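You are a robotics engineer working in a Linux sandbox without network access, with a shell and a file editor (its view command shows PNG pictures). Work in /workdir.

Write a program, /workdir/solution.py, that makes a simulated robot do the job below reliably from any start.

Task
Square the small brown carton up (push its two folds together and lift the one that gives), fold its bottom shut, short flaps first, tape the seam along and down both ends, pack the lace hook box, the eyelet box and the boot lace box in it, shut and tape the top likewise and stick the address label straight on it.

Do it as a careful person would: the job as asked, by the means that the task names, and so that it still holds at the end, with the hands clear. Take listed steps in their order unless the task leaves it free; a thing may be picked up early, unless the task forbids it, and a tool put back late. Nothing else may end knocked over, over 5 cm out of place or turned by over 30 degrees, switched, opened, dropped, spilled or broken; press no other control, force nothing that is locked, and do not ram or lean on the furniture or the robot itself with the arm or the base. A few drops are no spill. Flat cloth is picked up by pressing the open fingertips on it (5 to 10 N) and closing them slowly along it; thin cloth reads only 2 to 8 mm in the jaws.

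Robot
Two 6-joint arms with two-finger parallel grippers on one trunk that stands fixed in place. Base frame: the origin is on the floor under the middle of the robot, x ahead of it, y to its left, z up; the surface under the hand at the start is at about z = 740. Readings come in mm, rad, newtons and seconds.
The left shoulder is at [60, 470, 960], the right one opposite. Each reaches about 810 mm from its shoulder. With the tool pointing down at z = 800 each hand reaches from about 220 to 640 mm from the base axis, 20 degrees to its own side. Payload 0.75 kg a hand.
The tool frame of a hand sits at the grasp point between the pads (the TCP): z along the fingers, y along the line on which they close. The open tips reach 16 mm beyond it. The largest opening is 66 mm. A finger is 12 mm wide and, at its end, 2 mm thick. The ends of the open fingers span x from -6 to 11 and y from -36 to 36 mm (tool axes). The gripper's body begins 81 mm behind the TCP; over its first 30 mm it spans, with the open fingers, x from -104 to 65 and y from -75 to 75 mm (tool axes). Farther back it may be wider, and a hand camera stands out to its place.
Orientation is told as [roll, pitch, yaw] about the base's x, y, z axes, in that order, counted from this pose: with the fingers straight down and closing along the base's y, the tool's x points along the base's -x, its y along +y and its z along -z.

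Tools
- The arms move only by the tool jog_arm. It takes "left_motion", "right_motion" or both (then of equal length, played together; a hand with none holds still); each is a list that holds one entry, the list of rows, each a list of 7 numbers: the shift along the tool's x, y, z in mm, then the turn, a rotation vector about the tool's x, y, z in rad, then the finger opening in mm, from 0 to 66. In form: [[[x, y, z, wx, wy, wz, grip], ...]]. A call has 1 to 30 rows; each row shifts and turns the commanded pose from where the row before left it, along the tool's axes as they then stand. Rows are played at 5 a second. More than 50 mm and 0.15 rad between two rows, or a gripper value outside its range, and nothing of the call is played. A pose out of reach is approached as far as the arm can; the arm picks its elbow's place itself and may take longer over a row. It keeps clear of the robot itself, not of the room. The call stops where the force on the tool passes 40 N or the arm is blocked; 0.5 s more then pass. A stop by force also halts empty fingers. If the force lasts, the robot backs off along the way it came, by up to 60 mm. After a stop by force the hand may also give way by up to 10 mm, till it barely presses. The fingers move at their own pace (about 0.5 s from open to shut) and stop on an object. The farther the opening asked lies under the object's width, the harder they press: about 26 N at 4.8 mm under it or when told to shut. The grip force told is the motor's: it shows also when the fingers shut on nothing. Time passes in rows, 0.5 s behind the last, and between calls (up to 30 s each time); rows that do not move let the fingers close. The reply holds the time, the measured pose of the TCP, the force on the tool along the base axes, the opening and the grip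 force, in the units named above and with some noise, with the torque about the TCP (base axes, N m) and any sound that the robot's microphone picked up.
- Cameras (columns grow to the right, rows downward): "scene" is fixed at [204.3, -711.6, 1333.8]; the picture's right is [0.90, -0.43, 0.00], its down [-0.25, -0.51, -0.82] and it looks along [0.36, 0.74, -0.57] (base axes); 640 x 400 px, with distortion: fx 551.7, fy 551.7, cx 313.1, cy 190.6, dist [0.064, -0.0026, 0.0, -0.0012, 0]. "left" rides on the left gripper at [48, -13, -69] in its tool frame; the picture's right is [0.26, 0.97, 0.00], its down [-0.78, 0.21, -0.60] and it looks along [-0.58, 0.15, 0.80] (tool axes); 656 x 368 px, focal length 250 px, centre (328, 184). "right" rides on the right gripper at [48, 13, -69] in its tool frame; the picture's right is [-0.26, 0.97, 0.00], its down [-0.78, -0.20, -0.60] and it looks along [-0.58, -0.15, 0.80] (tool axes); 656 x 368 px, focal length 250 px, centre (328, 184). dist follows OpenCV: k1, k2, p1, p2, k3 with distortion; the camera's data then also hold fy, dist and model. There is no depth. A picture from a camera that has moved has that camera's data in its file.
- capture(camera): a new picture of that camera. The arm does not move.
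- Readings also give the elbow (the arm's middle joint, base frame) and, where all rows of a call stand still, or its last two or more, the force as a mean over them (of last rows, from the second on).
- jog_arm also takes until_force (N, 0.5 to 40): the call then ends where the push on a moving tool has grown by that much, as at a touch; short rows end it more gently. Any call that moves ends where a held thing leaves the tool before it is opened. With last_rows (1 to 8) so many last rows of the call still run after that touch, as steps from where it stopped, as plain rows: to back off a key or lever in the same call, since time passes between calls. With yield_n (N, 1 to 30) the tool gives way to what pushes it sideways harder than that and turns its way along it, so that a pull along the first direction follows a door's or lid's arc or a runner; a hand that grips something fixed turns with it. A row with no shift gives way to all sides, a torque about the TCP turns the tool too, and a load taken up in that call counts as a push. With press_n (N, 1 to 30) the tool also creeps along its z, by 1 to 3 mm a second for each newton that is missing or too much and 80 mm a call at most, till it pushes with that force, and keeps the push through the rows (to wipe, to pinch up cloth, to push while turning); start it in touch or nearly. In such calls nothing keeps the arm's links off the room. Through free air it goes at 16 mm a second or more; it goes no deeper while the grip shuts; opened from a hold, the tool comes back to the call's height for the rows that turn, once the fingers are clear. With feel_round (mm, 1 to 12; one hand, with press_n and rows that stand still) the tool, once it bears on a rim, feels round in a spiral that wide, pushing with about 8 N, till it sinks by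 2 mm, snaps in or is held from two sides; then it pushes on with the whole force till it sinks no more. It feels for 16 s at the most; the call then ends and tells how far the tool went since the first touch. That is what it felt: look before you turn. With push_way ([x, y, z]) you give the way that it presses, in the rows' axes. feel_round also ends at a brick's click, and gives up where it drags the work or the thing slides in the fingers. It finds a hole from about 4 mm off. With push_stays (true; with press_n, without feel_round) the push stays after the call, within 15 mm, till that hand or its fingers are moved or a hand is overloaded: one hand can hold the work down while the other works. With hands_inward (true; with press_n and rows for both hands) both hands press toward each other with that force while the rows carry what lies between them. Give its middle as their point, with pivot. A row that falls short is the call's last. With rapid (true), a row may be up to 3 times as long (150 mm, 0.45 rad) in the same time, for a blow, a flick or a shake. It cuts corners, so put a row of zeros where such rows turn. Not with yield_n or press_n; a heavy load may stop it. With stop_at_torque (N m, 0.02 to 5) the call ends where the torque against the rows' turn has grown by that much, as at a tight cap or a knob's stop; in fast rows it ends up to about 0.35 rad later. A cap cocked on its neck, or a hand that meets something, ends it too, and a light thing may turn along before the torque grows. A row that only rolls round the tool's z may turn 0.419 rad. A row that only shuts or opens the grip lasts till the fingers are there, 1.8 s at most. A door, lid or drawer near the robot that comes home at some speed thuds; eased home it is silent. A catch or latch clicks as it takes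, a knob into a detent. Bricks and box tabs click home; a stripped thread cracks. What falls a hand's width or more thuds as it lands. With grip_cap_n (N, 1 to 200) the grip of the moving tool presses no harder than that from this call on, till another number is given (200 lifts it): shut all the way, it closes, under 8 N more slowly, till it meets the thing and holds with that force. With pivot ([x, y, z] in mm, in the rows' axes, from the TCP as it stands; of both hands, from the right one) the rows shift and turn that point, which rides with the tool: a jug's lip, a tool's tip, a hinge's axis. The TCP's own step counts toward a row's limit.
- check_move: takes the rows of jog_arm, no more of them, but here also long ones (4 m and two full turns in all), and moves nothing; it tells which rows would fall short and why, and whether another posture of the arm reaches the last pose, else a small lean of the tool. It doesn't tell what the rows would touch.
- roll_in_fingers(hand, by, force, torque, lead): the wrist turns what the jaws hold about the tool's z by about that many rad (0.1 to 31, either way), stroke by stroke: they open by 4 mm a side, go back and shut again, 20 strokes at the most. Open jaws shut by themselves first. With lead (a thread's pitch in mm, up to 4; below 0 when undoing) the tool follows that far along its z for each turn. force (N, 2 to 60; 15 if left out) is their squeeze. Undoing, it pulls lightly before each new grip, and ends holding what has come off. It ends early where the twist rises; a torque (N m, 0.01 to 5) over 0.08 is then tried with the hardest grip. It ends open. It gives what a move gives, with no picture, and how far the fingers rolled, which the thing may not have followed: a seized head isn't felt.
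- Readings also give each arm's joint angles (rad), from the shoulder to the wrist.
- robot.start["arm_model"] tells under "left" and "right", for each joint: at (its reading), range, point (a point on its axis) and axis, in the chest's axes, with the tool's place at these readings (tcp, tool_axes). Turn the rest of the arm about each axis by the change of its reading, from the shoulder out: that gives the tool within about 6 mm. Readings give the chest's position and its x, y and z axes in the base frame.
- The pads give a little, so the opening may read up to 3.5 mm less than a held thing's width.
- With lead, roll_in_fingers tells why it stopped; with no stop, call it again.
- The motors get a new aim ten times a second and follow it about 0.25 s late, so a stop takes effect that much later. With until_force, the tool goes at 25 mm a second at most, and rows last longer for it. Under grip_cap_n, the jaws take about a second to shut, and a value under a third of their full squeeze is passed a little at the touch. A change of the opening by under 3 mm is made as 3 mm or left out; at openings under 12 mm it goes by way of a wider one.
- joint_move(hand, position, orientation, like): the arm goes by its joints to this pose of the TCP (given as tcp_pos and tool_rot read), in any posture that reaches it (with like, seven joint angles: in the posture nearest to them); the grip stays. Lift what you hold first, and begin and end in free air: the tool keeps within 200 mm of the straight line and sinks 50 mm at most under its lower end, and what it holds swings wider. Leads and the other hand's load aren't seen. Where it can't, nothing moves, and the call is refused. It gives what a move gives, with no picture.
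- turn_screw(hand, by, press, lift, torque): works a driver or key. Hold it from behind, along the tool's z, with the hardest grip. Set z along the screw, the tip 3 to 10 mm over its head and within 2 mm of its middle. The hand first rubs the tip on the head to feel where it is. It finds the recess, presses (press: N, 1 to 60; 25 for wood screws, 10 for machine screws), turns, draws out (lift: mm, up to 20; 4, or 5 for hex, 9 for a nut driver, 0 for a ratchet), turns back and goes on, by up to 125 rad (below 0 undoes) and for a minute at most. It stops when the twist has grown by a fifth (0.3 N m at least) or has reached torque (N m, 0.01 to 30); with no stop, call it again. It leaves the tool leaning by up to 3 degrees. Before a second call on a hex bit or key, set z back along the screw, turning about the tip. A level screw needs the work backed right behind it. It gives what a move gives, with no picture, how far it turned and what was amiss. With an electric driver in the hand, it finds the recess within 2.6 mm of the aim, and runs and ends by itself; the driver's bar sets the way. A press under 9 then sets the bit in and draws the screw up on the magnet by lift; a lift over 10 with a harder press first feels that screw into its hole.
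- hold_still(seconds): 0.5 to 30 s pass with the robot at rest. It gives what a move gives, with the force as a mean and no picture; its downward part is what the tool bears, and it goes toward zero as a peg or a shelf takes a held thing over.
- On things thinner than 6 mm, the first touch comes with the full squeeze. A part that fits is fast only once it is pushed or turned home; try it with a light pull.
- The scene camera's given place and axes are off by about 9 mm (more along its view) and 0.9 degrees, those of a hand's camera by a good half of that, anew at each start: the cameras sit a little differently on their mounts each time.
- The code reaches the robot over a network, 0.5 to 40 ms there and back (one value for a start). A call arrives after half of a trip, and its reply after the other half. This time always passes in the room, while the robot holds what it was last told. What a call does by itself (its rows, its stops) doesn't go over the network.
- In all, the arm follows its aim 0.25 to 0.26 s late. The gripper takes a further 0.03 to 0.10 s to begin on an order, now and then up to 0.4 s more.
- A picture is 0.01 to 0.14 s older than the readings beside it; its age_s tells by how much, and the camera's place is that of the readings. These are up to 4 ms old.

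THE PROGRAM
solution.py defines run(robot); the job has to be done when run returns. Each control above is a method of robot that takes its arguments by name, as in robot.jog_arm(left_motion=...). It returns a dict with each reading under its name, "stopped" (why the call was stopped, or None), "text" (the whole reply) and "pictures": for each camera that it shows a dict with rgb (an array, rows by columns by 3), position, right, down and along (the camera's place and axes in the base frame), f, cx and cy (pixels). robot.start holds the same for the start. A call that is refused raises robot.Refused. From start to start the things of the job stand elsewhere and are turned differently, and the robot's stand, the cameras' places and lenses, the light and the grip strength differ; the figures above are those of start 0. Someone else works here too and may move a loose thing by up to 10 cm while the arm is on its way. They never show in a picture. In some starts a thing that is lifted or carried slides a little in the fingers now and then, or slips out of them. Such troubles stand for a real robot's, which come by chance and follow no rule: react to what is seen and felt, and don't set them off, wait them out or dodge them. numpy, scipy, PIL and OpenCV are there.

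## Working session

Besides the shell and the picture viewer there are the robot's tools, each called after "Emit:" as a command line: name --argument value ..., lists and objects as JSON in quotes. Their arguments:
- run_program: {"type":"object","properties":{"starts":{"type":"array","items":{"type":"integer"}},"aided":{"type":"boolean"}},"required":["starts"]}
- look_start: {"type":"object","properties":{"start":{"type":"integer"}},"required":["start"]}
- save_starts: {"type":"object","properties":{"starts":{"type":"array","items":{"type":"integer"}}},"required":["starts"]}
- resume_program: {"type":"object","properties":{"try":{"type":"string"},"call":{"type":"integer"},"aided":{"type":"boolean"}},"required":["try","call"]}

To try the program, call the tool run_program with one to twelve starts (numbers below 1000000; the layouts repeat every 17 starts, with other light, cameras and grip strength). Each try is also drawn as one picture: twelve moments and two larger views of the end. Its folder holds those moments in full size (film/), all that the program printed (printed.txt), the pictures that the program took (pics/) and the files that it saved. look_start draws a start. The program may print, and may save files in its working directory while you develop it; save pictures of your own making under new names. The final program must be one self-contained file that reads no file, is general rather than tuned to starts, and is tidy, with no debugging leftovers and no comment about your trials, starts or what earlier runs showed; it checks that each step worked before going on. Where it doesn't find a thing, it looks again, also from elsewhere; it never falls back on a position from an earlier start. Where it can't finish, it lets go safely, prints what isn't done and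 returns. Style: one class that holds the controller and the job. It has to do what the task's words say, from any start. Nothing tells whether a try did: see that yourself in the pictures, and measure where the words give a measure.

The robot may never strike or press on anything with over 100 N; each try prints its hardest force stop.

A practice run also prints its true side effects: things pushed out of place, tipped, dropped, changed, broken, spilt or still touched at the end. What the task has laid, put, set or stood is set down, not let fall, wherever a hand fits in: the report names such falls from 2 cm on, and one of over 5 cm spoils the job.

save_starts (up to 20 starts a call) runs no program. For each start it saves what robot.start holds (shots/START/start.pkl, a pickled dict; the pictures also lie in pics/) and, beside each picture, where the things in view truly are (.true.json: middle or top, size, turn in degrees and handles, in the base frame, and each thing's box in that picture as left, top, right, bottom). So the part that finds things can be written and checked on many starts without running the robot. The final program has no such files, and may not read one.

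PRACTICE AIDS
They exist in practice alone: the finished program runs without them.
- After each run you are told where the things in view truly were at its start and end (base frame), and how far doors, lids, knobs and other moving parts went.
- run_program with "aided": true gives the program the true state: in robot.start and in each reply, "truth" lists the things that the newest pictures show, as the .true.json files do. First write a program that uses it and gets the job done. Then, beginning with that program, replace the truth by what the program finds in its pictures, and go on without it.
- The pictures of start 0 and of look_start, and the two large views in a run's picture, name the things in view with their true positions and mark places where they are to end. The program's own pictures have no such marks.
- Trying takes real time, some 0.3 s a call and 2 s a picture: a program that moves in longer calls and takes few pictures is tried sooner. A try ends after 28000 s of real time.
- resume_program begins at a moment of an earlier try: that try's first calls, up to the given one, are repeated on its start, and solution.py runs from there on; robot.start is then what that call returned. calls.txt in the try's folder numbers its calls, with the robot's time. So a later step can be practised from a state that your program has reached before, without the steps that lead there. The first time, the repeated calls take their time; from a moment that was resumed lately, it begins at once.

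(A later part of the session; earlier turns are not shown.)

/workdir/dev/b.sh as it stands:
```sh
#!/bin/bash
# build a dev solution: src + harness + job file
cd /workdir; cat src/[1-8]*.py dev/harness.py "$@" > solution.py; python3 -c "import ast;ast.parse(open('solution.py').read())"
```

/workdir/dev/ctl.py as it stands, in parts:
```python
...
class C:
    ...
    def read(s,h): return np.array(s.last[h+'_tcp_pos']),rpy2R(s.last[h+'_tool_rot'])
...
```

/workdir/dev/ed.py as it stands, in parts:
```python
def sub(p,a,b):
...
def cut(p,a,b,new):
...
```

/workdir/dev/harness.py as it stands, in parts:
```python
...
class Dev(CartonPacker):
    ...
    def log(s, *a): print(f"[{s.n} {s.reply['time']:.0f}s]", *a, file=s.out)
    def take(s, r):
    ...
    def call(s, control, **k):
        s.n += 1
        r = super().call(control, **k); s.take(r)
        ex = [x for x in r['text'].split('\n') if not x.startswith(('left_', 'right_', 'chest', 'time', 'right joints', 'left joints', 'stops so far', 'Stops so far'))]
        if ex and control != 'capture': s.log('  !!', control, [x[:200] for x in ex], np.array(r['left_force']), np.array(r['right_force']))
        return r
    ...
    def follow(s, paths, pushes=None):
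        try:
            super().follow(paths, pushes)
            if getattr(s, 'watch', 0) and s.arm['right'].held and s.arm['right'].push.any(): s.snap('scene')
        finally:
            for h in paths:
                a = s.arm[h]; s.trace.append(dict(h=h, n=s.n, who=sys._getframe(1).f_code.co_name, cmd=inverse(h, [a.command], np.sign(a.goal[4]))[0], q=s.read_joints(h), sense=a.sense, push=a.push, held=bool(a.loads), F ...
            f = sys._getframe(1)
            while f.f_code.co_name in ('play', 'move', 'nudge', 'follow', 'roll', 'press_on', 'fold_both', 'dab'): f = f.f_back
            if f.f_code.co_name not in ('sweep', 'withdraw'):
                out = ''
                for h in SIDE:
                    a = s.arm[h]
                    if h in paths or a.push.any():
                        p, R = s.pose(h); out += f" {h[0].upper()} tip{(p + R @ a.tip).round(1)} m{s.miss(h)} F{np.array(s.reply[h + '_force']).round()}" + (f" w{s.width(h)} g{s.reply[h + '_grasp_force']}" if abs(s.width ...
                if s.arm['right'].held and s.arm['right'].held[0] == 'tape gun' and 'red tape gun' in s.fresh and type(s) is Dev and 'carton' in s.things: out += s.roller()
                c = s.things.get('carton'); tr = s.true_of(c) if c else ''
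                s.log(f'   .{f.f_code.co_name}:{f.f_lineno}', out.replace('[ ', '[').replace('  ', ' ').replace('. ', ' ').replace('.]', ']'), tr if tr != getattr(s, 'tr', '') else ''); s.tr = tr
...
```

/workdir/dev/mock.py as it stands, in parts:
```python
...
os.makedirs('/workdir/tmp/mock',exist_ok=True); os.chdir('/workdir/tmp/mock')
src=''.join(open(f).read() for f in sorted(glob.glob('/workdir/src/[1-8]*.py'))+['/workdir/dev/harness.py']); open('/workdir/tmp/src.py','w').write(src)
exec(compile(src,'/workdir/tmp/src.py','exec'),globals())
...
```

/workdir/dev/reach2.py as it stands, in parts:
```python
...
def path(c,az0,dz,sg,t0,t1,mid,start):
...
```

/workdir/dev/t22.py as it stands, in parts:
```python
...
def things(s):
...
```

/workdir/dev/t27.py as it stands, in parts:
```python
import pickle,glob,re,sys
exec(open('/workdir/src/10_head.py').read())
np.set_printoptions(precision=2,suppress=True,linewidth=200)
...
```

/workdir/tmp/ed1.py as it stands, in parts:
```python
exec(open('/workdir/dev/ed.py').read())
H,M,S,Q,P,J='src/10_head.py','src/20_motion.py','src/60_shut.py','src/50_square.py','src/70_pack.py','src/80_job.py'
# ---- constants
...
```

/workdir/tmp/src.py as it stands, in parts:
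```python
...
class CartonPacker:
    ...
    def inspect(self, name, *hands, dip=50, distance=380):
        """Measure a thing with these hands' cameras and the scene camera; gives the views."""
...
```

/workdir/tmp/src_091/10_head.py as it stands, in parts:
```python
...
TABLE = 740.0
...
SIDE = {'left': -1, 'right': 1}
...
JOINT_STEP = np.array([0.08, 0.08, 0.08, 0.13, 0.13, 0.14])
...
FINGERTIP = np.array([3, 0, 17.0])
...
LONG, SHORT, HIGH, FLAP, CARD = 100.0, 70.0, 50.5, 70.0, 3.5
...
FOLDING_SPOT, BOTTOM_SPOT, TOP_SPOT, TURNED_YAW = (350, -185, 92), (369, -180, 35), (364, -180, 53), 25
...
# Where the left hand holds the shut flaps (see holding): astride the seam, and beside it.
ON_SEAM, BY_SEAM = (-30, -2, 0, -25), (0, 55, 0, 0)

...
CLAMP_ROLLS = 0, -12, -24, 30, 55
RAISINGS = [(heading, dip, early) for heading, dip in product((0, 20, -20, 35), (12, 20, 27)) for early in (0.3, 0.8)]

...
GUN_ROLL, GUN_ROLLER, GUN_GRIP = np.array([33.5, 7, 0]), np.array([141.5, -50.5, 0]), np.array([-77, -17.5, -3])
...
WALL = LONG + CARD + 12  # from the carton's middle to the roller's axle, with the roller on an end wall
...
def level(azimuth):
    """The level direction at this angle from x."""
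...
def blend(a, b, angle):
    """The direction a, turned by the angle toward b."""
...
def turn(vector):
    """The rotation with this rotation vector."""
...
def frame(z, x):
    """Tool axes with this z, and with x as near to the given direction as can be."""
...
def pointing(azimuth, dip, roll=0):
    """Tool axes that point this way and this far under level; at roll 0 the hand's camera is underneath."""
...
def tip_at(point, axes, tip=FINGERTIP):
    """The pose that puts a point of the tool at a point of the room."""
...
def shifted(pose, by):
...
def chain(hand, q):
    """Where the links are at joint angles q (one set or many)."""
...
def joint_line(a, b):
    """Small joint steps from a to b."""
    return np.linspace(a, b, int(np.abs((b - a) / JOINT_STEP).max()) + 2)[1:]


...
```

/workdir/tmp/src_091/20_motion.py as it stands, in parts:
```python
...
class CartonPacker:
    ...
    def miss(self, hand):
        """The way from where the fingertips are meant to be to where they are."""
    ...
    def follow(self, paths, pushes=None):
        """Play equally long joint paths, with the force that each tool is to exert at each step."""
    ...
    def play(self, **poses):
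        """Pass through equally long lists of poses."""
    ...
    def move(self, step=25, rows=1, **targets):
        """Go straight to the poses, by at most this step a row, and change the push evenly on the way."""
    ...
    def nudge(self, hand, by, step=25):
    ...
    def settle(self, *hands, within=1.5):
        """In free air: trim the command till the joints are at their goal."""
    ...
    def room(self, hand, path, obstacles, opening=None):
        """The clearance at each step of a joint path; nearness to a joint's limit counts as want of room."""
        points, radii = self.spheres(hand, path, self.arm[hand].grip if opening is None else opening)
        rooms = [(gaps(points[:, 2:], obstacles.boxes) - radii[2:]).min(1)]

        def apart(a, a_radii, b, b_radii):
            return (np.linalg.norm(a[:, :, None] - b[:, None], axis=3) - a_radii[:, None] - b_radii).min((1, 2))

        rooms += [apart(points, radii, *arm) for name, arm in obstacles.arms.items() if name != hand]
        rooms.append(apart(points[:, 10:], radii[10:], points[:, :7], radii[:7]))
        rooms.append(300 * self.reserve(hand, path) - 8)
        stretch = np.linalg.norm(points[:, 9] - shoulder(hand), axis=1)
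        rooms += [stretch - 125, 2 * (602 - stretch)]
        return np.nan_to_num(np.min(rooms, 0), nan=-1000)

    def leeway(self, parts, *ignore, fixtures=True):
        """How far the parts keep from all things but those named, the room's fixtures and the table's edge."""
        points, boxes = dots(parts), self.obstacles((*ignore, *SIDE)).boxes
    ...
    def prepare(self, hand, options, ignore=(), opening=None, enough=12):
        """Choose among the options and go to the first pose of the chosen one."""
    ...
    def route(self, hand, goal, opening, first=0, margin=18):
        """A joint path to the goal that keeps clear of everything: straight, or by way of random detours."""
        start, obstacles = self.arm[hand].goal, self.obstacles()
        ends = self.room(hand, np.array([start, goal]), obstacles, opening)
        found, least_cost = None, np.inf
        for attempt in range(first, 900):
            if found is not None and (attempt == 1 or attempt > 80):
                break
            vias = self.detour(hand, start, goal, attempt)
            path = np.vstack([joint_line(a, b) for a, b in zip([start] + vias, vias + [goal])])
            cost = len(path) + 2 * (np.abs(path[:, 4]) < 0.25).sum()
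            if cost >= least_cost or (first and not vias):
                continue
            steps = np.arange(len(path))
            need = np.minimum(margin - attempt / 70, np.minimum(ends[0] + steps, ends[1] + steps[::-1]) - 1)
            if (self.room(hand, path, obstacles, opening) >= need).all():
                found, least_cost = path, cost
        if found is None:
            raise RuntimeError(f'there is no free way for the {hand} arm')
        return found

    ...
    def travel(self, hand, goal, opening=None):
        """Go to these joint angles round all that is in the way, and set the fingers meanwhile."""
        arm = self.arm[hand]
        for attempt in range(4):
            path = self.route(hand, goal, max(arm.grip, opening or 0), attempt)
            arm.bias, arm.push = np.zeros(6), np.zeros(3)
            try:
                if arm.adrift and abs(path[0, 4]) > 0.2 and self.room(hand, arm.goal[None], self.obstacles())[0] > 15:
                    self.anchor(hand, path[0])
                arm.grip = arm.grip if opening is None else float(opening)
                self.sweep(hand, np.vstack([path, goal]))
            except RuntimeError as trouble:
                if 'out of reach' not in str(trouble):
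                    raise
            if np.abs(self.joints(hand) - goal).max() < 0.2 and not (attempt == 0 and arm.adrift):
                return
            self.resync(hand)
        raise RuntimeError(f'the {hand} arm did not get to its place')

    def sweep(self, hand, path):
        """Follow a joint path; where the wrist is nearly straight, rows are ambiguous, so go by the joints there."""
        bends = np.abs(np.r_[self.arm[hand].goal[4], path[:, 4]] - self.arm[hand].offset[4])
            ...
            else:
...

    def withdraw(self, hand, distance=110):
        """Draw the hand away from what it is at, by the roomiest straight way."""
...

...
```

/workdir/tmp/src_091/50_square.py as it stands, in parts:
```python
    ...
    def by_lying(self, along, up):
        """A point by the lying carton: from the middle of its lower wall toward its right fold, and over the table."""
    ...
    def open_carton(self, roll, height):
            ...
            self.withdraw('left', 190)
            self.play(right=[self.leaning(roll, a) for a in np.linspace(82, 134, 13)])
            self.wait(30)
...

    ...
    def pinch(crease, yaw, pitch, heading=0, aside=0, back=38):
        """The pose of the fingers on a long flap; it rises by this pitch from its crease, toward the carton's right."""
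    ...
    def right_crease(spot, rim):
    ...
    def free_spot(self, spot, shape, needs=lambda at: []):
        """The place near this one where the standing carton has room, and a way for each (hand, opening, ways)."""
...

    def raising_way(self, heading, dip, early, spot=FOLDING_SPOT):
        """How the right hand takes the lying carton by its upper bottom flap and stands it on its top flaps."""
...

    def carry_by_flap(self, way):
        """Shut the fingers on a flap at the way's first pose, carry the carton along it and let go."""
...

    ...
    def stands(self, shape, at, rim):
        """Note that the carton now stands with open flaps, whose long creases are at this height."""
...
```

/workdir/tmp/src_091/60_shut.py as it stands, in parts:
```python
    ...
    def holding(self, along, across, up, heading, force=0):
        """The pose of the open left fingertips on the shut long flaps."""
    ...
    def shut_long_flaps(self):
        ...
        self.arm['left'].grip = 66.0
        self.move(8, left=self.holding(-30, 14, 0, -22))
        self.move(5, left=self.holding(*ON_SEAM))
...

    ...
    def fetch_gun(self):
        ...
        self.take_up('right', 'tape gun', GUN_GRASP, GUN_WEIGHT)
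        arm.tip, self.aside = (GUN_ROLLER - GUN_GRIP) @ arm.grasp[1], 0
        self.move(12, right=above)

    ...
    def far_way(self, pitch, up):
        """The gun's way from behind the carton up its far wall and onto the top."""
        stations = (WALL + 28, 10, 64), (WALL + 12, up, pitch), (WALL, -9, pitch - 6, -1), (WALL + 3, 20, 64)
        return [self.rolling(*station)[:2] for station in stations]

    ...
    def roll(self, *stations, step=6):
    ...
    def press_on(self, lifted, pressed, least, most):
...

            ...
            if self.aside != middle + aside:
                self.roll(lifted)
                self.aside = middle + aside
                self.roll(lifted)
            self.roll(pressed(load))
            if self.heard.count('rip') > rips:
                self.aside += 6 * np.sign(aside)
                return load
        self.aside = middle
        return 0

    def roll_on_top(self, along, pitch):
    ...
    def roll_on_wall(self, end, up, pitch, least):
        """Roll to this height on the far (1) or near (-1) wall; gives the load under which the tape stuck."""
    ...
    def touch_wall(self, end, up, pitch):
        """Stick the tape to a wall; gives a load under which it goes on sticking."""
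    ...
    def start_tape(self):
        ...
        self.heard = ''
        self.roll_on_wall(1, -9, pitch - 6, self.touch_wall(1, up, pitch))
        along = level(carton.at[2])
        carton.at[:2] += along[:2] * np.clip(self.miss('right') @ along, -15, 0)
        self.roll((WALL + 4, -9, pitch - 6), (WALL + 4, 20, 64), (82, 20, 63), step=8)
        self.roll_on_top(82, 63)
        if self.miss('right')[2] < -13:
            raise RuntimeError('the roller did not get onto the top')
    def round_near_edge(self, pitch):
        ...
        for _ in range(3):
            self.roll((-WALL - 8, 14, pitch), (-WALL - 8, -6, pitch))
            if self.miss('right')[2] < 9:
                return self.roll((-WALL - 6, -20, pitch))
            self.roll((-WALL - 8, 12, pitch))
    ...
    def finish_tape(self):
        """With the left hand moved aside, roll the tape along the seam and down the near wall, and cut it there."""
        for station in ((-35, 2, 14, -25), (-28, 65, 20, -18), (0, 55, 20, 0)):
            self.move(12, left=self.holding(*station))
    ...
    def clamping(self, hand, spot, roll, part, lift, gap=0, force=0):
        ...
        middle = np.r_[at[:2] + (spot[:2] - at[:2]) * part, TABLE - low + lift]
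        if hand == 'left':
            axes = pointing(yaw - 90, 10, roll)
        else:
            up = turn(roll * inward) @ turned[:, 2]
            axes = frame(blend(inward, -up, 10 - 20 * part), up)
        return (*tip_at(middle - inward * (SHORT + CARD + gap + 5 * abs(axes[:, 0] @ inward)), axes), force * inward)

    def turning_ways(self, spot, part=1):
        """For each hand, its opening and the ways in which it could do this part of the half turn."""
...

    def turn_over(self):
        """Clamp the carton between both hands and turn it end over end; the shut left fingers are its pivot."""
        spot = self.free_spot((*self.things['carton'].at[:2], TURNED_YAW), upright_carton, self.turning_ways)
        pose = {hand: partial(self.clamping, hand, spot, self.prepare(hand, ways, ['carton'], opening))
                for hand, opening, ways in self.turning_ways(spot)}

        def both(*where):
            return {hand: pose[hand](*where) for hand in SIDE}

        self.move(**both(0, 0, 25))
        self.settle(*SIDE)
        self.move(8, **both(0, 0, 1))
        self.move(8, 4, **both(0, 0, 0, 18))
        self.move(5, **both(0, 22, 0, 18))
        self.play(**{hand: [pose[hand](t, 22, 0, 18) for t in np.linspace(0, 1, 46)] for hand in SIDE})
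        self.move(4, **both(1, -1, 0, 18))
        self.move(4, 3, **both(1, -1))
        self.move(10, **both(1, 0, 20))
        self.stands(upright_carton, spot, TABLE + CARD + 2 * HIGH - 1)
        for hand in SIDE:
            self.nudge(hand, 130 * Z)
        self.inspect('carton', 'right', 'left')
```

View /workdir/runs/091_start123/film.png

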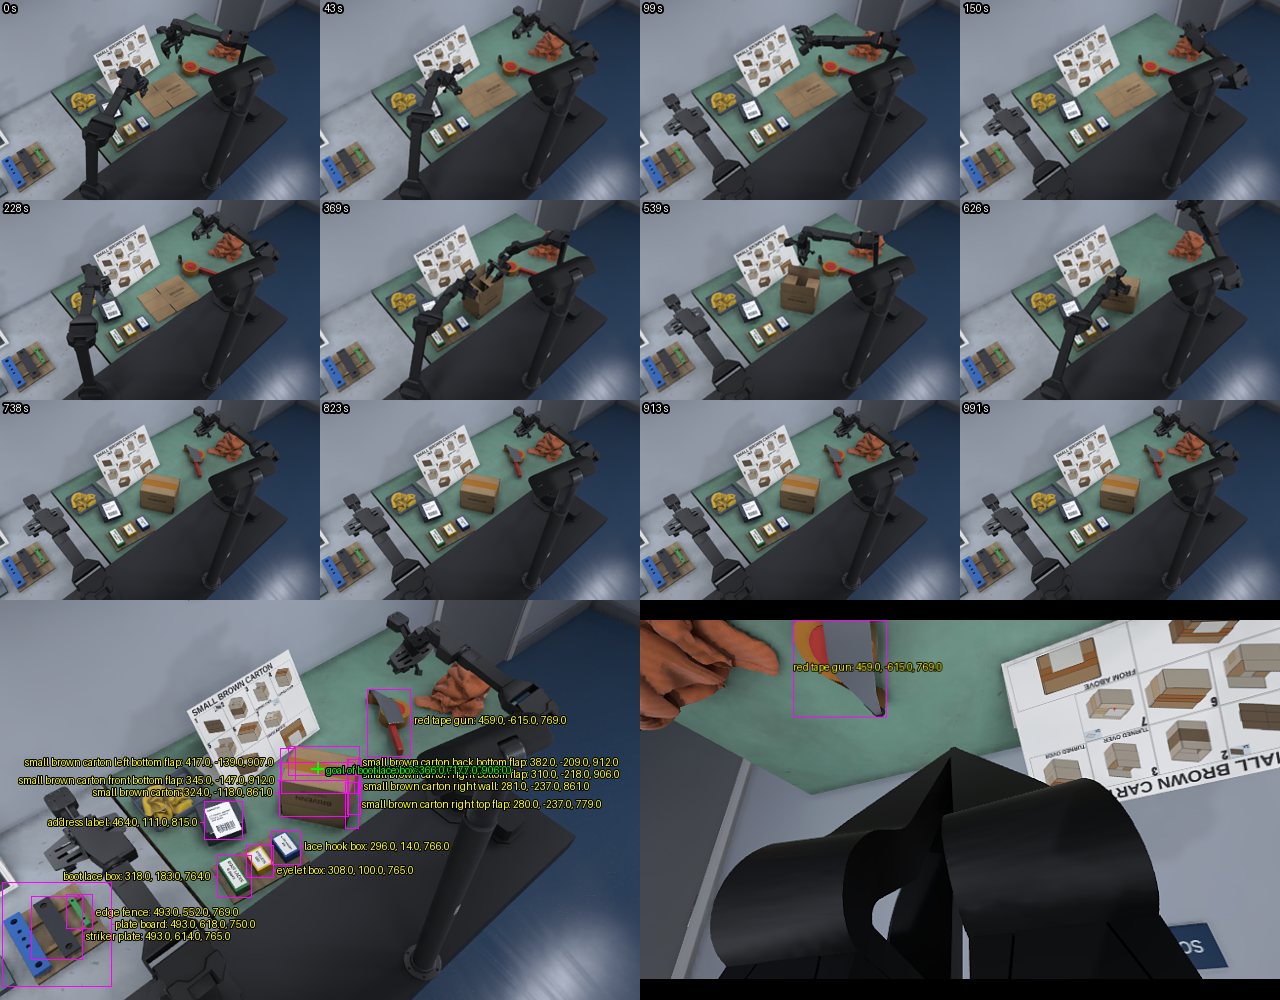

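```bash
cd /workdir && cat > tmp/p1.py <<'EOF'
exec(open('/workdir/dev/ed.py').read())
# ---- A: wrist crossing
sub('src/10_head.py','''    """Small joint steps from a to b."""
    return np.linspace(a, b, int(np.abs((b - a) / JOINT_STEP).max()) + 2)[1:]
''','''    """Small joint steps from a to b; the rolling joints rest while the wrist is so straight that poses can't steer them."""
    fine = np.linspace(a, b, 60)
    share = np.cumsum(np.clip(np.abs(fine[:, 4]) / 0.15 - 1.5, 1e-6, 1))
    fine[:, 3::2] = a[3::2] + np.outer((share - share[0]) / np.ptp(share), (b - a)[3::2])
    steps = np.r_[0, np.abs(np.diff(fine, axis=0) / JOINT_STEP).max(1).cumsum()]
    marks = np.linspace(0, steps[-1], int(steps[-1]) + 2)[1:]
    return np.stack([np.interp(marks, steps, angles) for angles in fine.T], 1)
''')
sub('src/20_motion.py','''            cost = len(path) + 2 * (np.abs(path[:, 4]) < 0.25).sum()
            if cost >= least_cost or (first and not vias):
                continue
''','''            straight = np.abs(path[:, 4]) < 0.2
            cost = len(path) + 2 * straight.sum()
            if cost >= least_cost or (first and not vias) or np.abs(np.diff(np.r_[start[3], path[:, 3]])) @ straight > 0.1:
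                continue
''')
sub('src/20_motion.py','''                self.sweep(hand, np.vstack([path, goal]))
''','''                self.follow({hand: np.vstack([path, goal])})
''')
cut('src/20_motion.py','    def sweep(self, hand, path):','    def withdraw(self, hand, distance=110):','')
sub('src/20_motion.py','''        rooms += [stretch - 125, 2 * (602 - stretch)]
''','''        rooms += [stretch - 125, 2 * (602 - stretch)]
        if self.arm[hand].held:
            uprightness = chain(hand, path).axes[:, 2] @ self.arm[hand].grasp[1][2]
            rooms.append(100 * (uprightness + (0.35 if self.arm[hand].held[0] == 'tape gun' else -0.5)))
''')
sub('src/20_motion.py','''nearness to a joint's limit counts as want of room."""''','''nearing a joint's limit or tipping a load is want of room."""''')
# ---- C: squaring and standing up
sub('src/50_square.py','for a in np.linspace(82, 134, 13)])','for a in np.linspace(82, 138, 14)])')
cut('src/50_square.py','    def raising_way(self','    def carry_by_flap','''    def raising_way(self, heading, dip, spot=FOLDING_SPOT):
        """How the right hand takes the lying carton by its upper bottom flap and stands it on its top flaps.

        The carton is swung only in the air, since dragging it sideways would shut its soft creases again.
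        """
        yaw = self.things['carton'].at[2] + 180
        crease = self.by_lying(0, 2 * SHORT + 1.5 * CARD) + HIGH * level(yaw + 90)
        end = self.right_crease(spot, TABLE + FLAP + 2 * HIGH)
        start, rest = self.pinch(crease, yaw, dip, heading), self.pinch(end, spot[2], 90, heading)
        lifted = crease + 115 * Z + 20 * level(yaw - 90)
        swing = [self.pinch(lifted + (end + 60 * Z - lifted) * [t, t, t ** 4], yaw + (spot[2] - yaw) * t,
                            dip + (90 - dip) * t, heading) for t in np.linspace(0, 1, 8)]
        before = shifted(start, 62 * level(yaw + 90) - 3 * Z)
        return [shifted(before, 30 * Z), before, start, *swing, rest]

''')
sub('src/10_head.py','RAISINGS = [(heading, dip, early) for heading, dip in product((0, 20, -20, 35), (12, 20, 27)) for early in (0.3, 0.8)]','RAISINGS = list(product((0, 20, -20, 35), (12, 20, 27)))')
# ---- D: taping
sub('src/10_head.py','ON_SEAM, BY_SEAM = (-30, -2, 0, -25), (0, 55, 0, 0)','ON_SEAM, BY_SEAM = (-52, -2, 0, -25), (0, 55, 0, 0)')
sub('src/60_shut.py','self.move(8, left=self.holding(-30, 14, 0, -22))','self.move(8, left=self.holding(-45, 14, 0, -22))')
sub('src/60_shut.py','for station in ((-35, 2, 14, -25), (-28, 65, 20, -18), (0, 55, 20, 0)):','for station in ((-54, 2, 14, -25), (-45, 65, 20, -18), (0, 55, 20, 0)):')
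sub('src/60_shut.py','''        stations = (WALL + 28, 10, 64), (WALL + 12, up, pitch), (WALL, -9, pitch - 6, -1), (WALL + 3, 20, 64)
''','''        stations = (WALL + 28, 10, 64), (WALL + 12, up, pitch), (WALL, -9, pitch - 6, -1), (WALL + 4, 26, pitch - 6)
''')
sub('src/60_shut.py','''        self.roll_on_wall(1, -9, pitch - 6, self.touch_wall(1, up, pitch))
''','''        load = self.touch_wall(1, up, pitch)
        self.aside += 6
        self.roll_on_wall(1, -9, pitch - 6, load)
''')
sub('src/60_shut.py','''        self.roll((WALL + 4, -9, pitch - 6), (WALL + 4, 20, 64), (82, 20, 63), step=8)
        self.roll_on_top(82, 63)
''','''        self.roll((WALL + 4, -9, pitch - 6), (WALL + 4, 26, pitch - 6), (84, 26, pitch - 6), step=8)
        self.roll_on_top(84, pitch - 6)
''')
sub('src/60_shut.py','arm.tip, self.aside = (GUN_ROLLER - GUN_GRIP) @ arm.grasp[1], 0','arm.tip, self.aside = (GUN_ROLLER - GUN_GRIP) @ arm.grasp[1], -3')
sub('src/60_shut.py','''                self.roll(lifted)
                self.aside = middle + aside
                self.roll(lifted)
            self.roll(pressed(load))
            if self.heard.count('rip') > rips:
                self.aside += 6 * np.sign(aside)
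                return load
''','''                self.roll(lifted)
                if self.heard.count('rip') == rips:
                    self.aside = middle + aside
                    self.roll(lifted)
            self.roll(pressed(load))
            if self.heard.count('rip') > rips:
                self.aside += 6 * np.sign(self.aside - middle)
                return load
''')
sub('src/60_shut.py','''            self.roll((-WALL - 8, 14, pitch), (-WALL - 8, -6, pitch))
            if self.miss('right')[2] < 9:
''','''            self.roll((-WALL - 8, 14, pitch))
            free = min(self.miss('right')[2], 9)
            self.roll((-WALL - 8, -6, pitch))
            if self.miss('right')[2] < max(9, free + 5):
''')
# ---- B: turning over
sub('src/60_shut.py','''        if hand == 'left':
            axes = pointing(yaw - 90, 10, roll)
        else:
            up = turn(roll * inward) @ turned[:, 2]
            axes = frame(blend(inward, -up, 10 - 20 * part), up)
        return (*tip_at(middle - inward * (SHORT + CARD + gap + 5 * abs(axes[:, 0] @ inward)), axes), force * inward)
''','''        wall, dip = middle - inward * (SHORT + CARD + gap), 10 - 0.22 * lift
        if hand == 'left':
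            return (*tip_at(wall, pointing(yaw - 90, dip, roll), FINGERTIP - 5 * X), force * inward)
        up = turn(roll * inward) @ turned[:, 2]
        axes = frame(blend(inward, -up, dip * (1 - 2 * part)), up)
        return (*tip_at(wall - inward * 5 * abs(axes[:, 0] @ inward), axes), force * inward)
''')
cut('src/60_shut.py','    def turn_over(self):',None,'''    def turn_over(self):
        """Clamp the carton between both hands and turn it end over end; the shut left fingers are its pivot."""
        if self.things['carton'].shape is upturned_carton:
            spot = self.free_spot((*self.things['carton'].at[:2], TURNED_YAW), upright_carton, self.turning_ways)
            pose = {hand: partial(self.clamping, hand, spot, self.prepare(hand, ways, ['carton'], opening))
                    for hand, opening, ways in self.turning_ways(spot)}

            def both(*where):
                return {hand: pose[hand](*where) for hand in SIDE}

            self.move(**both(0, 0, 25))
            self.settle(*SIDE)
            self.move(8, **both(0, 0, 1))
            self.move(8, 4, **both(0, 0, 0, 18))
            self.move(5, **both(0, 22, 0, 18))
            self.play(**{hand: [pose[hand](t, 22, 0, 18) for t in np.linspace(0, 1, 46)] for hand in SIDE})
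            lowering, clear = [(both(1, lift, 0, 18), both(1, lift)) for lift in (12, 7, 3, -1)], both(1, 0, 20)
            self.stands(upright_carton, spot, TABLE + CARD + 2 * HIGH - 1)
            for clamped, loose in lowering:
                self.move(4, **clamped)
                if max(self.miss(hand)[2] for hand in SIDE) > 9:
                    break
            self.move(4, 3, **loose)
            self.move(10, **clear)
            for hand in SIDE:
                self.nudge(hand, 130 * Z)
        self.inspect('carton', 'right', 'left')
''')
EOF
cat dev/ed.py; python3 tmp/p1.py; tail -5 src/60_shut.py; grep -n "def withdraw" -B3 src/20_motion.py
```

```text
def sub(p,a,b):
    p='/workdir/'+p; s=open(p).read(); assert a in s,(p,a); open(p,'w').write(s.replace(a,b))
def cut(p,a,b,new):
    p='/workdir/'+p; s=open(p).read(); i=s.index(a); j=s.index(b,i) if b else len(s); open(p,'w').write(s[:i]+new+s[j:])
            self.move(4, 3, **loose)
            self.move(10, **clear)
            for hand in SIDE:
                self.nudge(hand, 130 * Z)
        self.inspect('carton', 'right', 'left')
319-            self.resync(hand)
320-        raise RuntimeError(f'the {hand} arm did not get to its place')
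321-
322:    def withdraw(self, hand, distance=110):
```

```bash
cd /workdir && python3 - <<'EOF'
exec(open('/workdir/dev/ed.py').read())
sub('dev/harness.py',"not in ('sweep', 'withdraw')","not in ('travel', 'withdraw')")
sub('dev/harness.py',"""        r = super().call(control, **k); s.take(r)
""","""        try: r = super().call(control, **k)
        except s.robot.Refused as e: s.n -= 1; s.log('  REFUSED', control, str(e)[:200]); raise
        s.take(r)
""")
EOF
cat dev/mall.sh; cat dev/mock.py | head -70; time dev/mall.sh 2>&1 | cut -c1-260
```

```text
#!/bin/bash
cd /workdir; (python3 dev/t6.py 0 2 4 6 8 10 12 14 16 > tmp/m1.txt &  python3 dev/t6.py 1 3 5 7 9 11 13 15 > tmp/m2.txt; wait); cat tmp/m1.txt tmp/m2.txt | sort -n | cut -c1-${W:-330}
# kinematic stand-in for the robot: follows rows exactly, pictures are not real
import pickle,sys,os,numpy as np,glob
os.makedirs('/workdir/tmp/mock',exist_ok=True); os.chdir('/workdir/tmp/mock')
src=''.join(open(f).read() for f in sorted(glob.glob('/workdir/src/[1-8]*.py'))+['/workdir/dev/harness.py']); open('/workdir/tmp/src.py','w').write(src)
exec(compile(src,'/workdir/tmp/src.py','exec'),globals())
sys.path.insert(0,'/workdir/dev'); from lay import L
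GUN={0:(494,-461,18),1:(461,-486,11),2:(503,-582,-22),3:(447,-604,14),4:(402,-541,23),5:(472,-548,-10),6:(474,-525,-26),7:(470,-480,0),8:(476,-513,5),9:(497,-546,-19),10:(513,-496,-18),11:(448,-430,0),12:(498,-529,0),13:(453,-481,3),14:(441,-512,3),15:(470,-547,-18),16:(452,-581,-11)}
FEED={5:(486,167,-101),7:(540,200,-90),16:(540,200,-90)}
class Robot:
    class Refused(Exception): pass
    def __init__(r,i): r.start=pickle.load(open(f'/workdir/shots/{i}/start.pkl','rb')); r.t=0
class Mock(Dev):
    def __init__(s,i):
        super().__init__(Robot(i)); T=L[i]; s.out=open(f'log{i}.txt','w',buffering=1); s.nominal['scene']=(s.robot.start['pictures']['scene']['position'],None); s.rooms=[]
        c=T['small brown carton']; s.add('carton',lying_carton,(*c['centre'][:2],c['yaw'],2),('card',))
        for n,(col,size) in GOODS.items(): s.add(n,resting([block(size)]),(*T[n]['centre'][:2],wrap(T[n]['yaw']+90,180),749),(col,))
        b=T['goods board']['centre'][:2] if 'goods board' in T else T['eyelet box']['centre'][:2]
        s.add('board',resting([block(BOARD)]),(*b,s.things['eyelet box'].at[2],TABLE),('card',))
        f=(*T['label feeder']['centre'][:2],T['label feeder']['yaw']) if 'label feeder' in T else FEED[i]; y=f[2]+90
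        s.add('label',resting([block(LABEL)]),(*(np.r_[f[:2],0]-25*level(y))[:2],y,815),('white',),bulk=resting([block(LABEL), block(FEEDER, 25) - Z * FEEDER[2]]))
        s.add('tape gun',resting(GUN_BODY[:2]),(*GUN[i],769),('red',),bulk=resting(GUN_BODY))
        for h in SIDE: s.park(h)
    def call(s,control,**k):
        s.n+=1; r=dict(s.reply); r['time']+=0.5+0.2*max([len(v[0]) for a,v in k.items() if a.endswith('motion')]+[0])+k.get('seconds',0)
        for h,a in s.arm.items():
            p,R=forward(h,a.goal); r[h+'_tcp_pos']=p; r[h+'_tool_rot']=Rotation.from_matrix(R@DOWN).as_euler('xyz'); r[h+'_joint angles']=np.insert(a.goal,2,0); r[h+'_width']=a.grip
        s.heard+='rip'+' snap'*any('tipped' in f.f_locals for f,_ in traceback.walk_stack(sys._getframe())); r['right_grasp_force']=5; s.reply=r; return r
    def snap(s,c): return None
    def measure(s,views,thing,guess): return np.array(guess,float),1
    def align(s,v,c,sh,guess,*a): return np.array(guess,float),1
    def share(s,*a): return 1
    def taped(s): return True
    def fingers(s,h,o):
        super().fingers(h,o); f=sys._getframe(1)
        return o or {'carry_by_flap':3,'fetch_gun':21,'pick':GOODS.get(f.f_locals.get('name'),(0,(0,0)))[1][1]}.get(f.f_code.co_name,0)
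    def prepare(s,hand,options,ignore=(),opening=None,enough=12):
        f=sys._getframe(1); f=f.f_back if f.f_code.co_name=='reach_for' else f
        seen=[]; b=s.choose(hand,((seen.append(o) or o) for o in options),ignore,opening,enough)
        if b.room<6: s.rooms.append(f"{f.f_code.co_name}:{hand[0]}{b.room:.0f}({why(s,hand,next((p for c,p in seen if c is getattr(b,'choice',0)),seen[0][1]),ignore,opening)})")
        if b.room==-np.inf: raise RuntimeError('unreachable '+f.f_code.co_name+hand)
        s.travel(hand,b.start,opening); return b.choice
    def play(s,**poses):
        try: super().play(**poses)
        except RuntimeError:
            for h,w in poses.items():
                P=inverse(h,w,np.sign(s.arm[h].goal[4])); s.log(h,np.degrees(s.arm[h].goal),'\n',np.degrees(P).round()[::max(1,len(P)//6)],np.degrees(P[-1]),w[-1][0],np.linalg.norm(w[-1][0]-200*w[-1][1][:,2]-shoulder(h)))
            raise
0 ok drag[-45. -27.] B[10. 30.  4.] U[ 389. -150.   25.] T[0. 0. 0.] 995s cpu12
1 ok drag[-12.   3.] B[0. 0. 0.] U[ 379. -170.   29.] T[0. 0. 0.] 972s cpu8
2 ok drag[ -7. -18.] B[0. 0. 0.] U[ 369. -180.   25.] T[0. 0. 0.] 964s cpu10
3 ok drag[-25.  37.] B[0. 0. 0.] U[ 369. -180.   25.] T[0. 0. 0.] 1034s cpu9
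4 ok drag[-11.   1.] B[  0. -10.   0.] U[ 369. -230.   25.] T[0. 0. 0.] 1021s cpu14
5 ok drag[-0. -1.] B[0. 0. 0.] U[ 389. -210.   25.] T[0. 0. 0.] 917s cpu12
6 ok drag[-6. 27.] B[0. 0. 0.] U[ 369. -180.   25.] T[0. 0. 0.] 1002s cpu11
7 ok drag[-10. -30.] B[0. 0. 0.] U[ 379. -170.   29.] T[0. 0. 0.] 1032s cpu11
8 ok drag[ 0. -1.] B[0. 0. 0.] U[ 369. -180.   25.] T[0. 0. 0.] 1015s cpu8
9 ok drag[-18.  20.] B[0. 0. 0.] U[ 369. -180.   25.] T[0. 0. 0.] 1026s cpu12
10 ok drag[ 20. -17.] B[0. 0. 0.] U[ 369. -220.   25.] T[0. 0. 0.] 968s cpu15
11 ok drag[-3.  9.] B[20. 20.  4.] U[ 389. -140.   25.] T[0. 0. 0.] 1025s cpu17
12 ok drag[-38. -11.] B[0. 0. 0.] U[ 369. -180.   25.] T[0. 0. 0.] 988s cpu7
13 ok drag[-10. -33.] B[0. 0. 0.] U[ 379. -170.   29.] T[0. 0. 0.] 971s cpu9
14 ok drag[-0. -1.] B[0. 0. 0.] U[ 359. -220.   25.] T[0. 0. 0.] 960s cpu11
15 ok drag[-52.  53.] B[0. 0. 0.] U[ 369. -180.   25.] T[0. 0. 0.] 1049s cpu11
16 ok drag[-67.   6.] B[ 10. -20.   0.] U[ 369. -200.   25.] T[ 30. -20.  -8.] 971s cpu10
real	1m38.723s
user	3m6.082s
sys	0m1.654s
```

```bash
cd /workdir && dev/b.sh dev/j3.py && cat tmp/stop && cp -r src tmp/src_093
```

```text
none
```

Emit:
run_program --starts '[136,137,139,141,142,143,146,147,149,150,151,152]' --aided true

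```text
start 136: the program ran to its end; ended at 1002 s after 452 calls; force stops 0; side effects: none; picture: runs/093_start136/film.png
truly, at the start (base frame, mm): small brown carton middle [475.0, -49.0, 742.0], turned -81.0 degrees; lace hook box middle [338.0, 154.0, 766.0], turned 86.0 degrees; small brown carton inside top [431.0, -57.0, 813.0], turned -81.0 degrees; eyelet box middle [344.0, 241.0, 765.0], turned 86.0 degrees; boot lace box middle [351.0, 325.0, 764.0], turned 86.0 degrees; address label middle [514.0, 203.0, 815.0], turned -82.0 degrees; goods board middle [344.0, 239.0, 744.0], turned 86.0 degrees; label feeder middle [539.0, 206.0, 777.0], turned -82.0 degrees; small brown carton left bottom flap middle [389.0, -33.0, 748.0], turned to 0.0 degrees (shut 90.0, open 0.0); small brown carton front bottom flap middle [390.0, -63.0, 742.0], turned to 0.0 degrees (shut 90.0, open 0.0); small brown carton left wall middle [470.0, -20.0, 748.0], turned to 2.0 degrees (shut 90.0, open 0.0); small brown carton back bottom flap middle [413.0, -202.0, 751.0], turned to 0.0 degrees (shut 90.0, open 0.0); small brown carton right bottom flap middle [421.0, -231.0, 744.0], turned to -0.0 degrees (shut 90.0, open 0.0); small brown carton back wall middle [498.0, -187.0, 751.0], turned to 178.0 degrees (shut 90.0, open 0.0); small brown carton left top flap middle [552.0, -6.0, 748.0], turned to 0.0 degrees (shut 90.0, open 0.0); small brown carton right wall middle [503.0, -217.0, 744.0], turned to 2.0 degrees (shut 90.0, open 0.0)
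truly, at the end (base frame, mm): small brown carton middle [267.0, 56.0, 861.0], turned -150.0 degrees; small brown carton inside top [303.0, -6.0, 906.0], turned -150.0 degrees; eyelet box middle [344.0, 247.0, 765.0], turned 85.0 degrees; boot lace box middle [351.0, 331.0, 764.0], turned 85.0 degrees; address label middle [514.0, 203.0, 815.0], turned -82.0 degrees; orange t-shirt middle [456.0, -848.0, 784.0], its own corners (two of the hem, then the upper outer ends) [[550.0, -839.0, 744.0], [446.0, -867.0, 742.0], [537.0, -719.0, 752.0], [525.0, -907.0, 741.0]], the middle of its top edge [346.0, -815.0, 744.0], 12% lying open; edge fence middle [543.0, 602.0, 769.0], turned -180.0 degrees; goods board middle [344.0, 246.0, 744.0], turned 85.0 degrees; striker plate middle [543.0, 664.0, 765.0], turned -180.0 degrees
truly, parts that move: small brown carton left bottom flap turns from 90 (shut) to 0 (open) degrees: 0 at the start, 0 to 155.4 on the way, 93.4 at the end; small brown carton front bottom flap turns from 90 (shut) to 0 (open) degrees: 0 at the start, 0 to 90.7 on the way, 53.4 at the end; small brown carton left wall turns from 90 (shut) to 0 (open) degrees: 2 at the start, 2 to 135 on the way, 87.2 at the end; small brown carton back bottom flap turns from 90 (shut) to 0 (open) degrees: 0 at the start, -7.6 to 17.9 on the way, 1.3 at the end; small brown carton right bottom flap turns from 90 (shut) to 0 (open) degrees: -0 at the start, -0 to 151.7 on the way, 92.1 at the end; small brown carton back wall turns from 90 (shut) to 0 (open) degrees: 178 at the start, 45 to 178 on the way, 92.8 at the end; small brown carton left top flap turns from 90 (shut) to 0 (open) degrees: 0 at the start, 0 to 1.3 on the way, 1.3 at the end; small brown carton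 right wall turns from 90 (shut) to 0 (open) degrees: 2 at the start, 2 to 135 on the way, 87.2 at the end
Trouble in tape1: there is no free way for the right arm.
Trouble in tape1: there is no room for the right hand.
Trouble in tape1: the left arm cannot reach its place.
Trouble in tape1: the left arm cannot reach its place.

start 137: the program ran to its end; ended at 1718 s after 860 calls; force stops 0; side effects: none; picture: runs/093_start137/film.png
truly, at the start (base frame, mm): small brown carton middle [366.0, -154.0, 742.0], turned -81.0 degrees; lace hook box middle [353.0, 269.0, 766.0], turned -95.0 degrees; small brown carton inside top [322.0, -161.0, 813.0], turned -81.0 degrees; eyelet box middle [346.0, 183.0, 765.0], turned -95.0 degrees; boot lace box middle [338.0, 99.0, 764.0], turned -95.0 degrees; address label middle [506.0, 170.0, 815.0], turned -81.0 degrees; goods board middle [346.0, 185.0, 744.0], turned -95.0 degrees; small brown carton left wall middle [362.0, -125.0, 748.0], turned to 2.0 degrees (shut 90.0, open 0.0); small brown carton back wall middle [388.0, -293.0, 751.0], turned to 178.0 degrees (shut 90.0, open 0.0); small brown carton left bottom flap middle [280.0, -137.0, 748.0], turned to 0.0 degrees (shut 90.0, open 0.0); small brown carton front bottom flap middle [281.0, -167.0, 742.0], turned to 0.0 degrees (shut 90.0, open 0.0); small brown carton left top flap middle [443.0, -112.0, 748.0], turned to 0.0 degrees (shut 90.0, open 0.0); small brown carton front top flap middle [452.0, -141.0, 742.0], turned to 0.0 degrees (shut 90.0, open 0.0); small brown carton back bottom flap middle [302.0, -306.0, 751.0], turned to 0.0 degrees (shut 90.0, open 0.0); small brown carton back top flap middle [473.0, -280.0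, 751.0], turned to 0.0 degrees (shut 90.0, open 0.0); small brown carton right wall middle [392.0, -323.0, 744.0], turned to 2.0 degrees (shut 90.0, open 0.0)
truly, at the end (base frame, mm): small brown carton middle [314.0, -150.0, 792.0], turned 48.0 degrees; address label middle [367.0, -190.0, 845.0], turned 139.0 degrees; edge fence middle [543.0, 602.0, 769.0], turned -180.0 degrees; striker plate middle [543.0, 664.0, 765.0], turned -180.0 degrees; small brown carton left wall middle [302.0, -272.0, 792.0], turned to 87.2 degrees (shut 90.0, open 0.0); small brown carton left top flap middle [324.0, -244.0, 837.0], turned to 93.0 degrees (shut 90.0, open 0.0); red tape gun middle [486.0, -495.0, 769.0], turned 0.0 degrees; orange t-shirt middle [456.0, -848.0, 784.0], its own corners (two of the hem, then the upper outer ends) [[550.0, -839.0, 744.0], [446.0, -867.0, 742.0], [537.0, -719.0, 752.0], [525.0, -907.0, 741.0]], the middle of its top edge [346.0, -815.0, 744.0], 12% lying open; plate board middle [543.0, 668.0, 750.0], turned -90.0 degrees
truly, parts that move: small brown carton left wall turns from 90 (shut) to 0 (open) degrees: 2 at the start, 2 to 135 on the way, 87.2 at the end; small brown carton back wall turns from 90 (shut) to 0 (open) degrees: 178 at the start, 45 to 178 on the way, 92.8 at the end; small brown carton left bottom flap turns from 90 (shut) to 0 (open) degrees: 0 at the start, 0 to 151.8 on the way, 89.7 at the end; small brown carton front bottom flap turns from 90 (shut) to 0 (open) degrees: 0 at the start, 0 to 90.4 on the way, 90 at the end; small brown carton left top flap turns from 90 (shut) to 0 (open) degrees: 0 at the start, 0 to 153.7 on the way, 93 at the end; small brown carton front top flap turns from 90 (shut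) to 0 (open) degrees: 0 at the start, -3.3 to 90.5 on the way, 90.4 at the end; small brown carton back bottom flap turns from 90 (shut) to 0 (open) degrees: 0 at the start, -18.6 to 90.4 on the way, 90 at the end; small brown carton back top flap turns from 90 (shut) to 0 (open) degrees: 0 at the start, -1.9 to 90.4 on the way, 90.1 at the end
Trouble in tape1: the right arm cannot reach its place.

start 139: the program ran to its end; ended at 1437 s after 764 calls; force stops 0; side effects: none; picture: runs/093_start139/film.png
truly, at the start (base frame, mm): small brown carton middle [440.0, -278.0, 742.0], turned -76.0 degrees; lace hook box middle [321.0, 122.0, 766.0], turned 88.0 degrees; small brown carton inside top [397.0, -289.0, 813.0], turned -76.0 degrees; eyelet box middle [324.0, 209.0, 765.0], turned 88.0 degrees; boot lace box middle [326.0, 293.0, 764.0], turned 88.0 degrees; address label middle [532.0, 33.0, 815.0], turned -90.0 degrees; small brown carton left bottom flap middle [353.0, -269.0, 748.0], turned to 0.0 degrees (shut 90.0, open 0.0); small brown carton left wall middle [433.0, -249.0, 748.0], turned to 2.0 degrees (shut 90.0, open 0.0); small brown carton front bottom flap middle [356.0, -299.0, 742.0], turned to 0.0 degrees (shut 90.0, open 0.0); small brown carton left top flap middle [513.0, -230.0, 748.0], turned to 0.0 degrees (shut 90.0, open 0.0); small brown carton front top flap middle [524.0, -258.0, 742.0], turned to 0.0 degrees (shut 90.0, open 0.0); small brown carton back bottom flap middle [389.0, -435.0, 751.0], turned to 0.0 degrees (shut 90.0, open 0.0); small brown carton back wall middle [473.0, -414.0, 751.0], turned to 178.0 degrees (shut 90.0, open 0.0); goods board middle [324.0, 207.0, 744.0],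 turned 88.0 degrees; small brown carton right bottom flap middle [400.0, -463.0, 744.0], turned to -0.0 degrees (shut 90.0, open 0.0); small brown carton right wall middle [480.0, -444.0, 744.0], turned to 2.0 degrees (shut 90.0, open 0.0)
truly, at the end (base frame, mm): small brown carton middle [316.0, -171.0, 792.0], turned 51.0 degrees; address label middle [380.0, -217.0, 845.0], turned -39.0 degrees; small brown carton left top flap middle [331.0, -264.0, 838.0], turned to 91.8 degrees (shut 90.0, open 0.0); small brown carton back top flap middle [404.0, -234.0, 843.0], turned to 90.3 degrees (shut 90.0, open 0.0); small brown carton left wall middle [310.0, -293.0, 792.0], turned to 87.3 degrees (shut 90.0, open 0.0); red tape gun middle [469.0, -601.0, 769.0], turned 9.0 degrees; small brown carton front top flap middle [344.0, -194.0, 843.0], turned to 90.4 degrees (shut 90.0, open 0.0); small brown carton back wall middle [432.0, -257.0, 792.0], turned to 92.7 degrees (shut 90.0, open 0.0); edge fence middle [543.0, 502.0, 769.0], turned -180.0 degrees; striker plate middle [543.0, 564.0, 765.0], turned -180.0 degrees; small brown carton right top flap middle [417.0, -163.0, 839.0], turned to 90.3 degrees (shut 90.0, open 0.0); plate board middle [543.0, 568.0, 750.0], turned -90.0 degrees
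truly, parts that move: small brown carton left bottom flap turns from 90 (shut) to 0 (open) degrees: 0 at the start, 0 to 154.2 on the way, 89.7 at the end; small brown carton left wall turns from 90 (shut) to 0 (open) degrees: 2 at the start, 2 to 135 on the way, 87.3 at the end; small brown carton front bottom flap turns from 90 (shut) to 0 (open) degrees: 0 at the start, 0 to 90.4 on the way, 90 at the end; small brown carton left top flap turns from 90 (shut) to 0 (open) degrees: 0 at the start, 0 to 151.6 on the way, 91.8 at the end; small brown carton front top flap turns from 90 (shut) to 0 (open) degrees: 0 at the start, 0 to 90.4 on the way, 90.4 at the end; small brown carton back bottom flap turns from 90 (shut) to 0 (open) degrees: 0 at the start, -17.7 to 90.4 on the way, 90 at the end; small brown carton back wall turns from 90 (shut) to 0 (open) degrees: 178 at the start, 45 to 178 on the way, 92.7 at the end; small brown carton right bottom flap turns from 90 (shut) to 0 (open) degrees: -0 at the start, -0 to 152.8 on the way, 89.7 at the end

start 141: the program ran to its end; ended at 1357 s after 694 calls; force stops 0; side effects: none; picture: runs/093_start141/film.png
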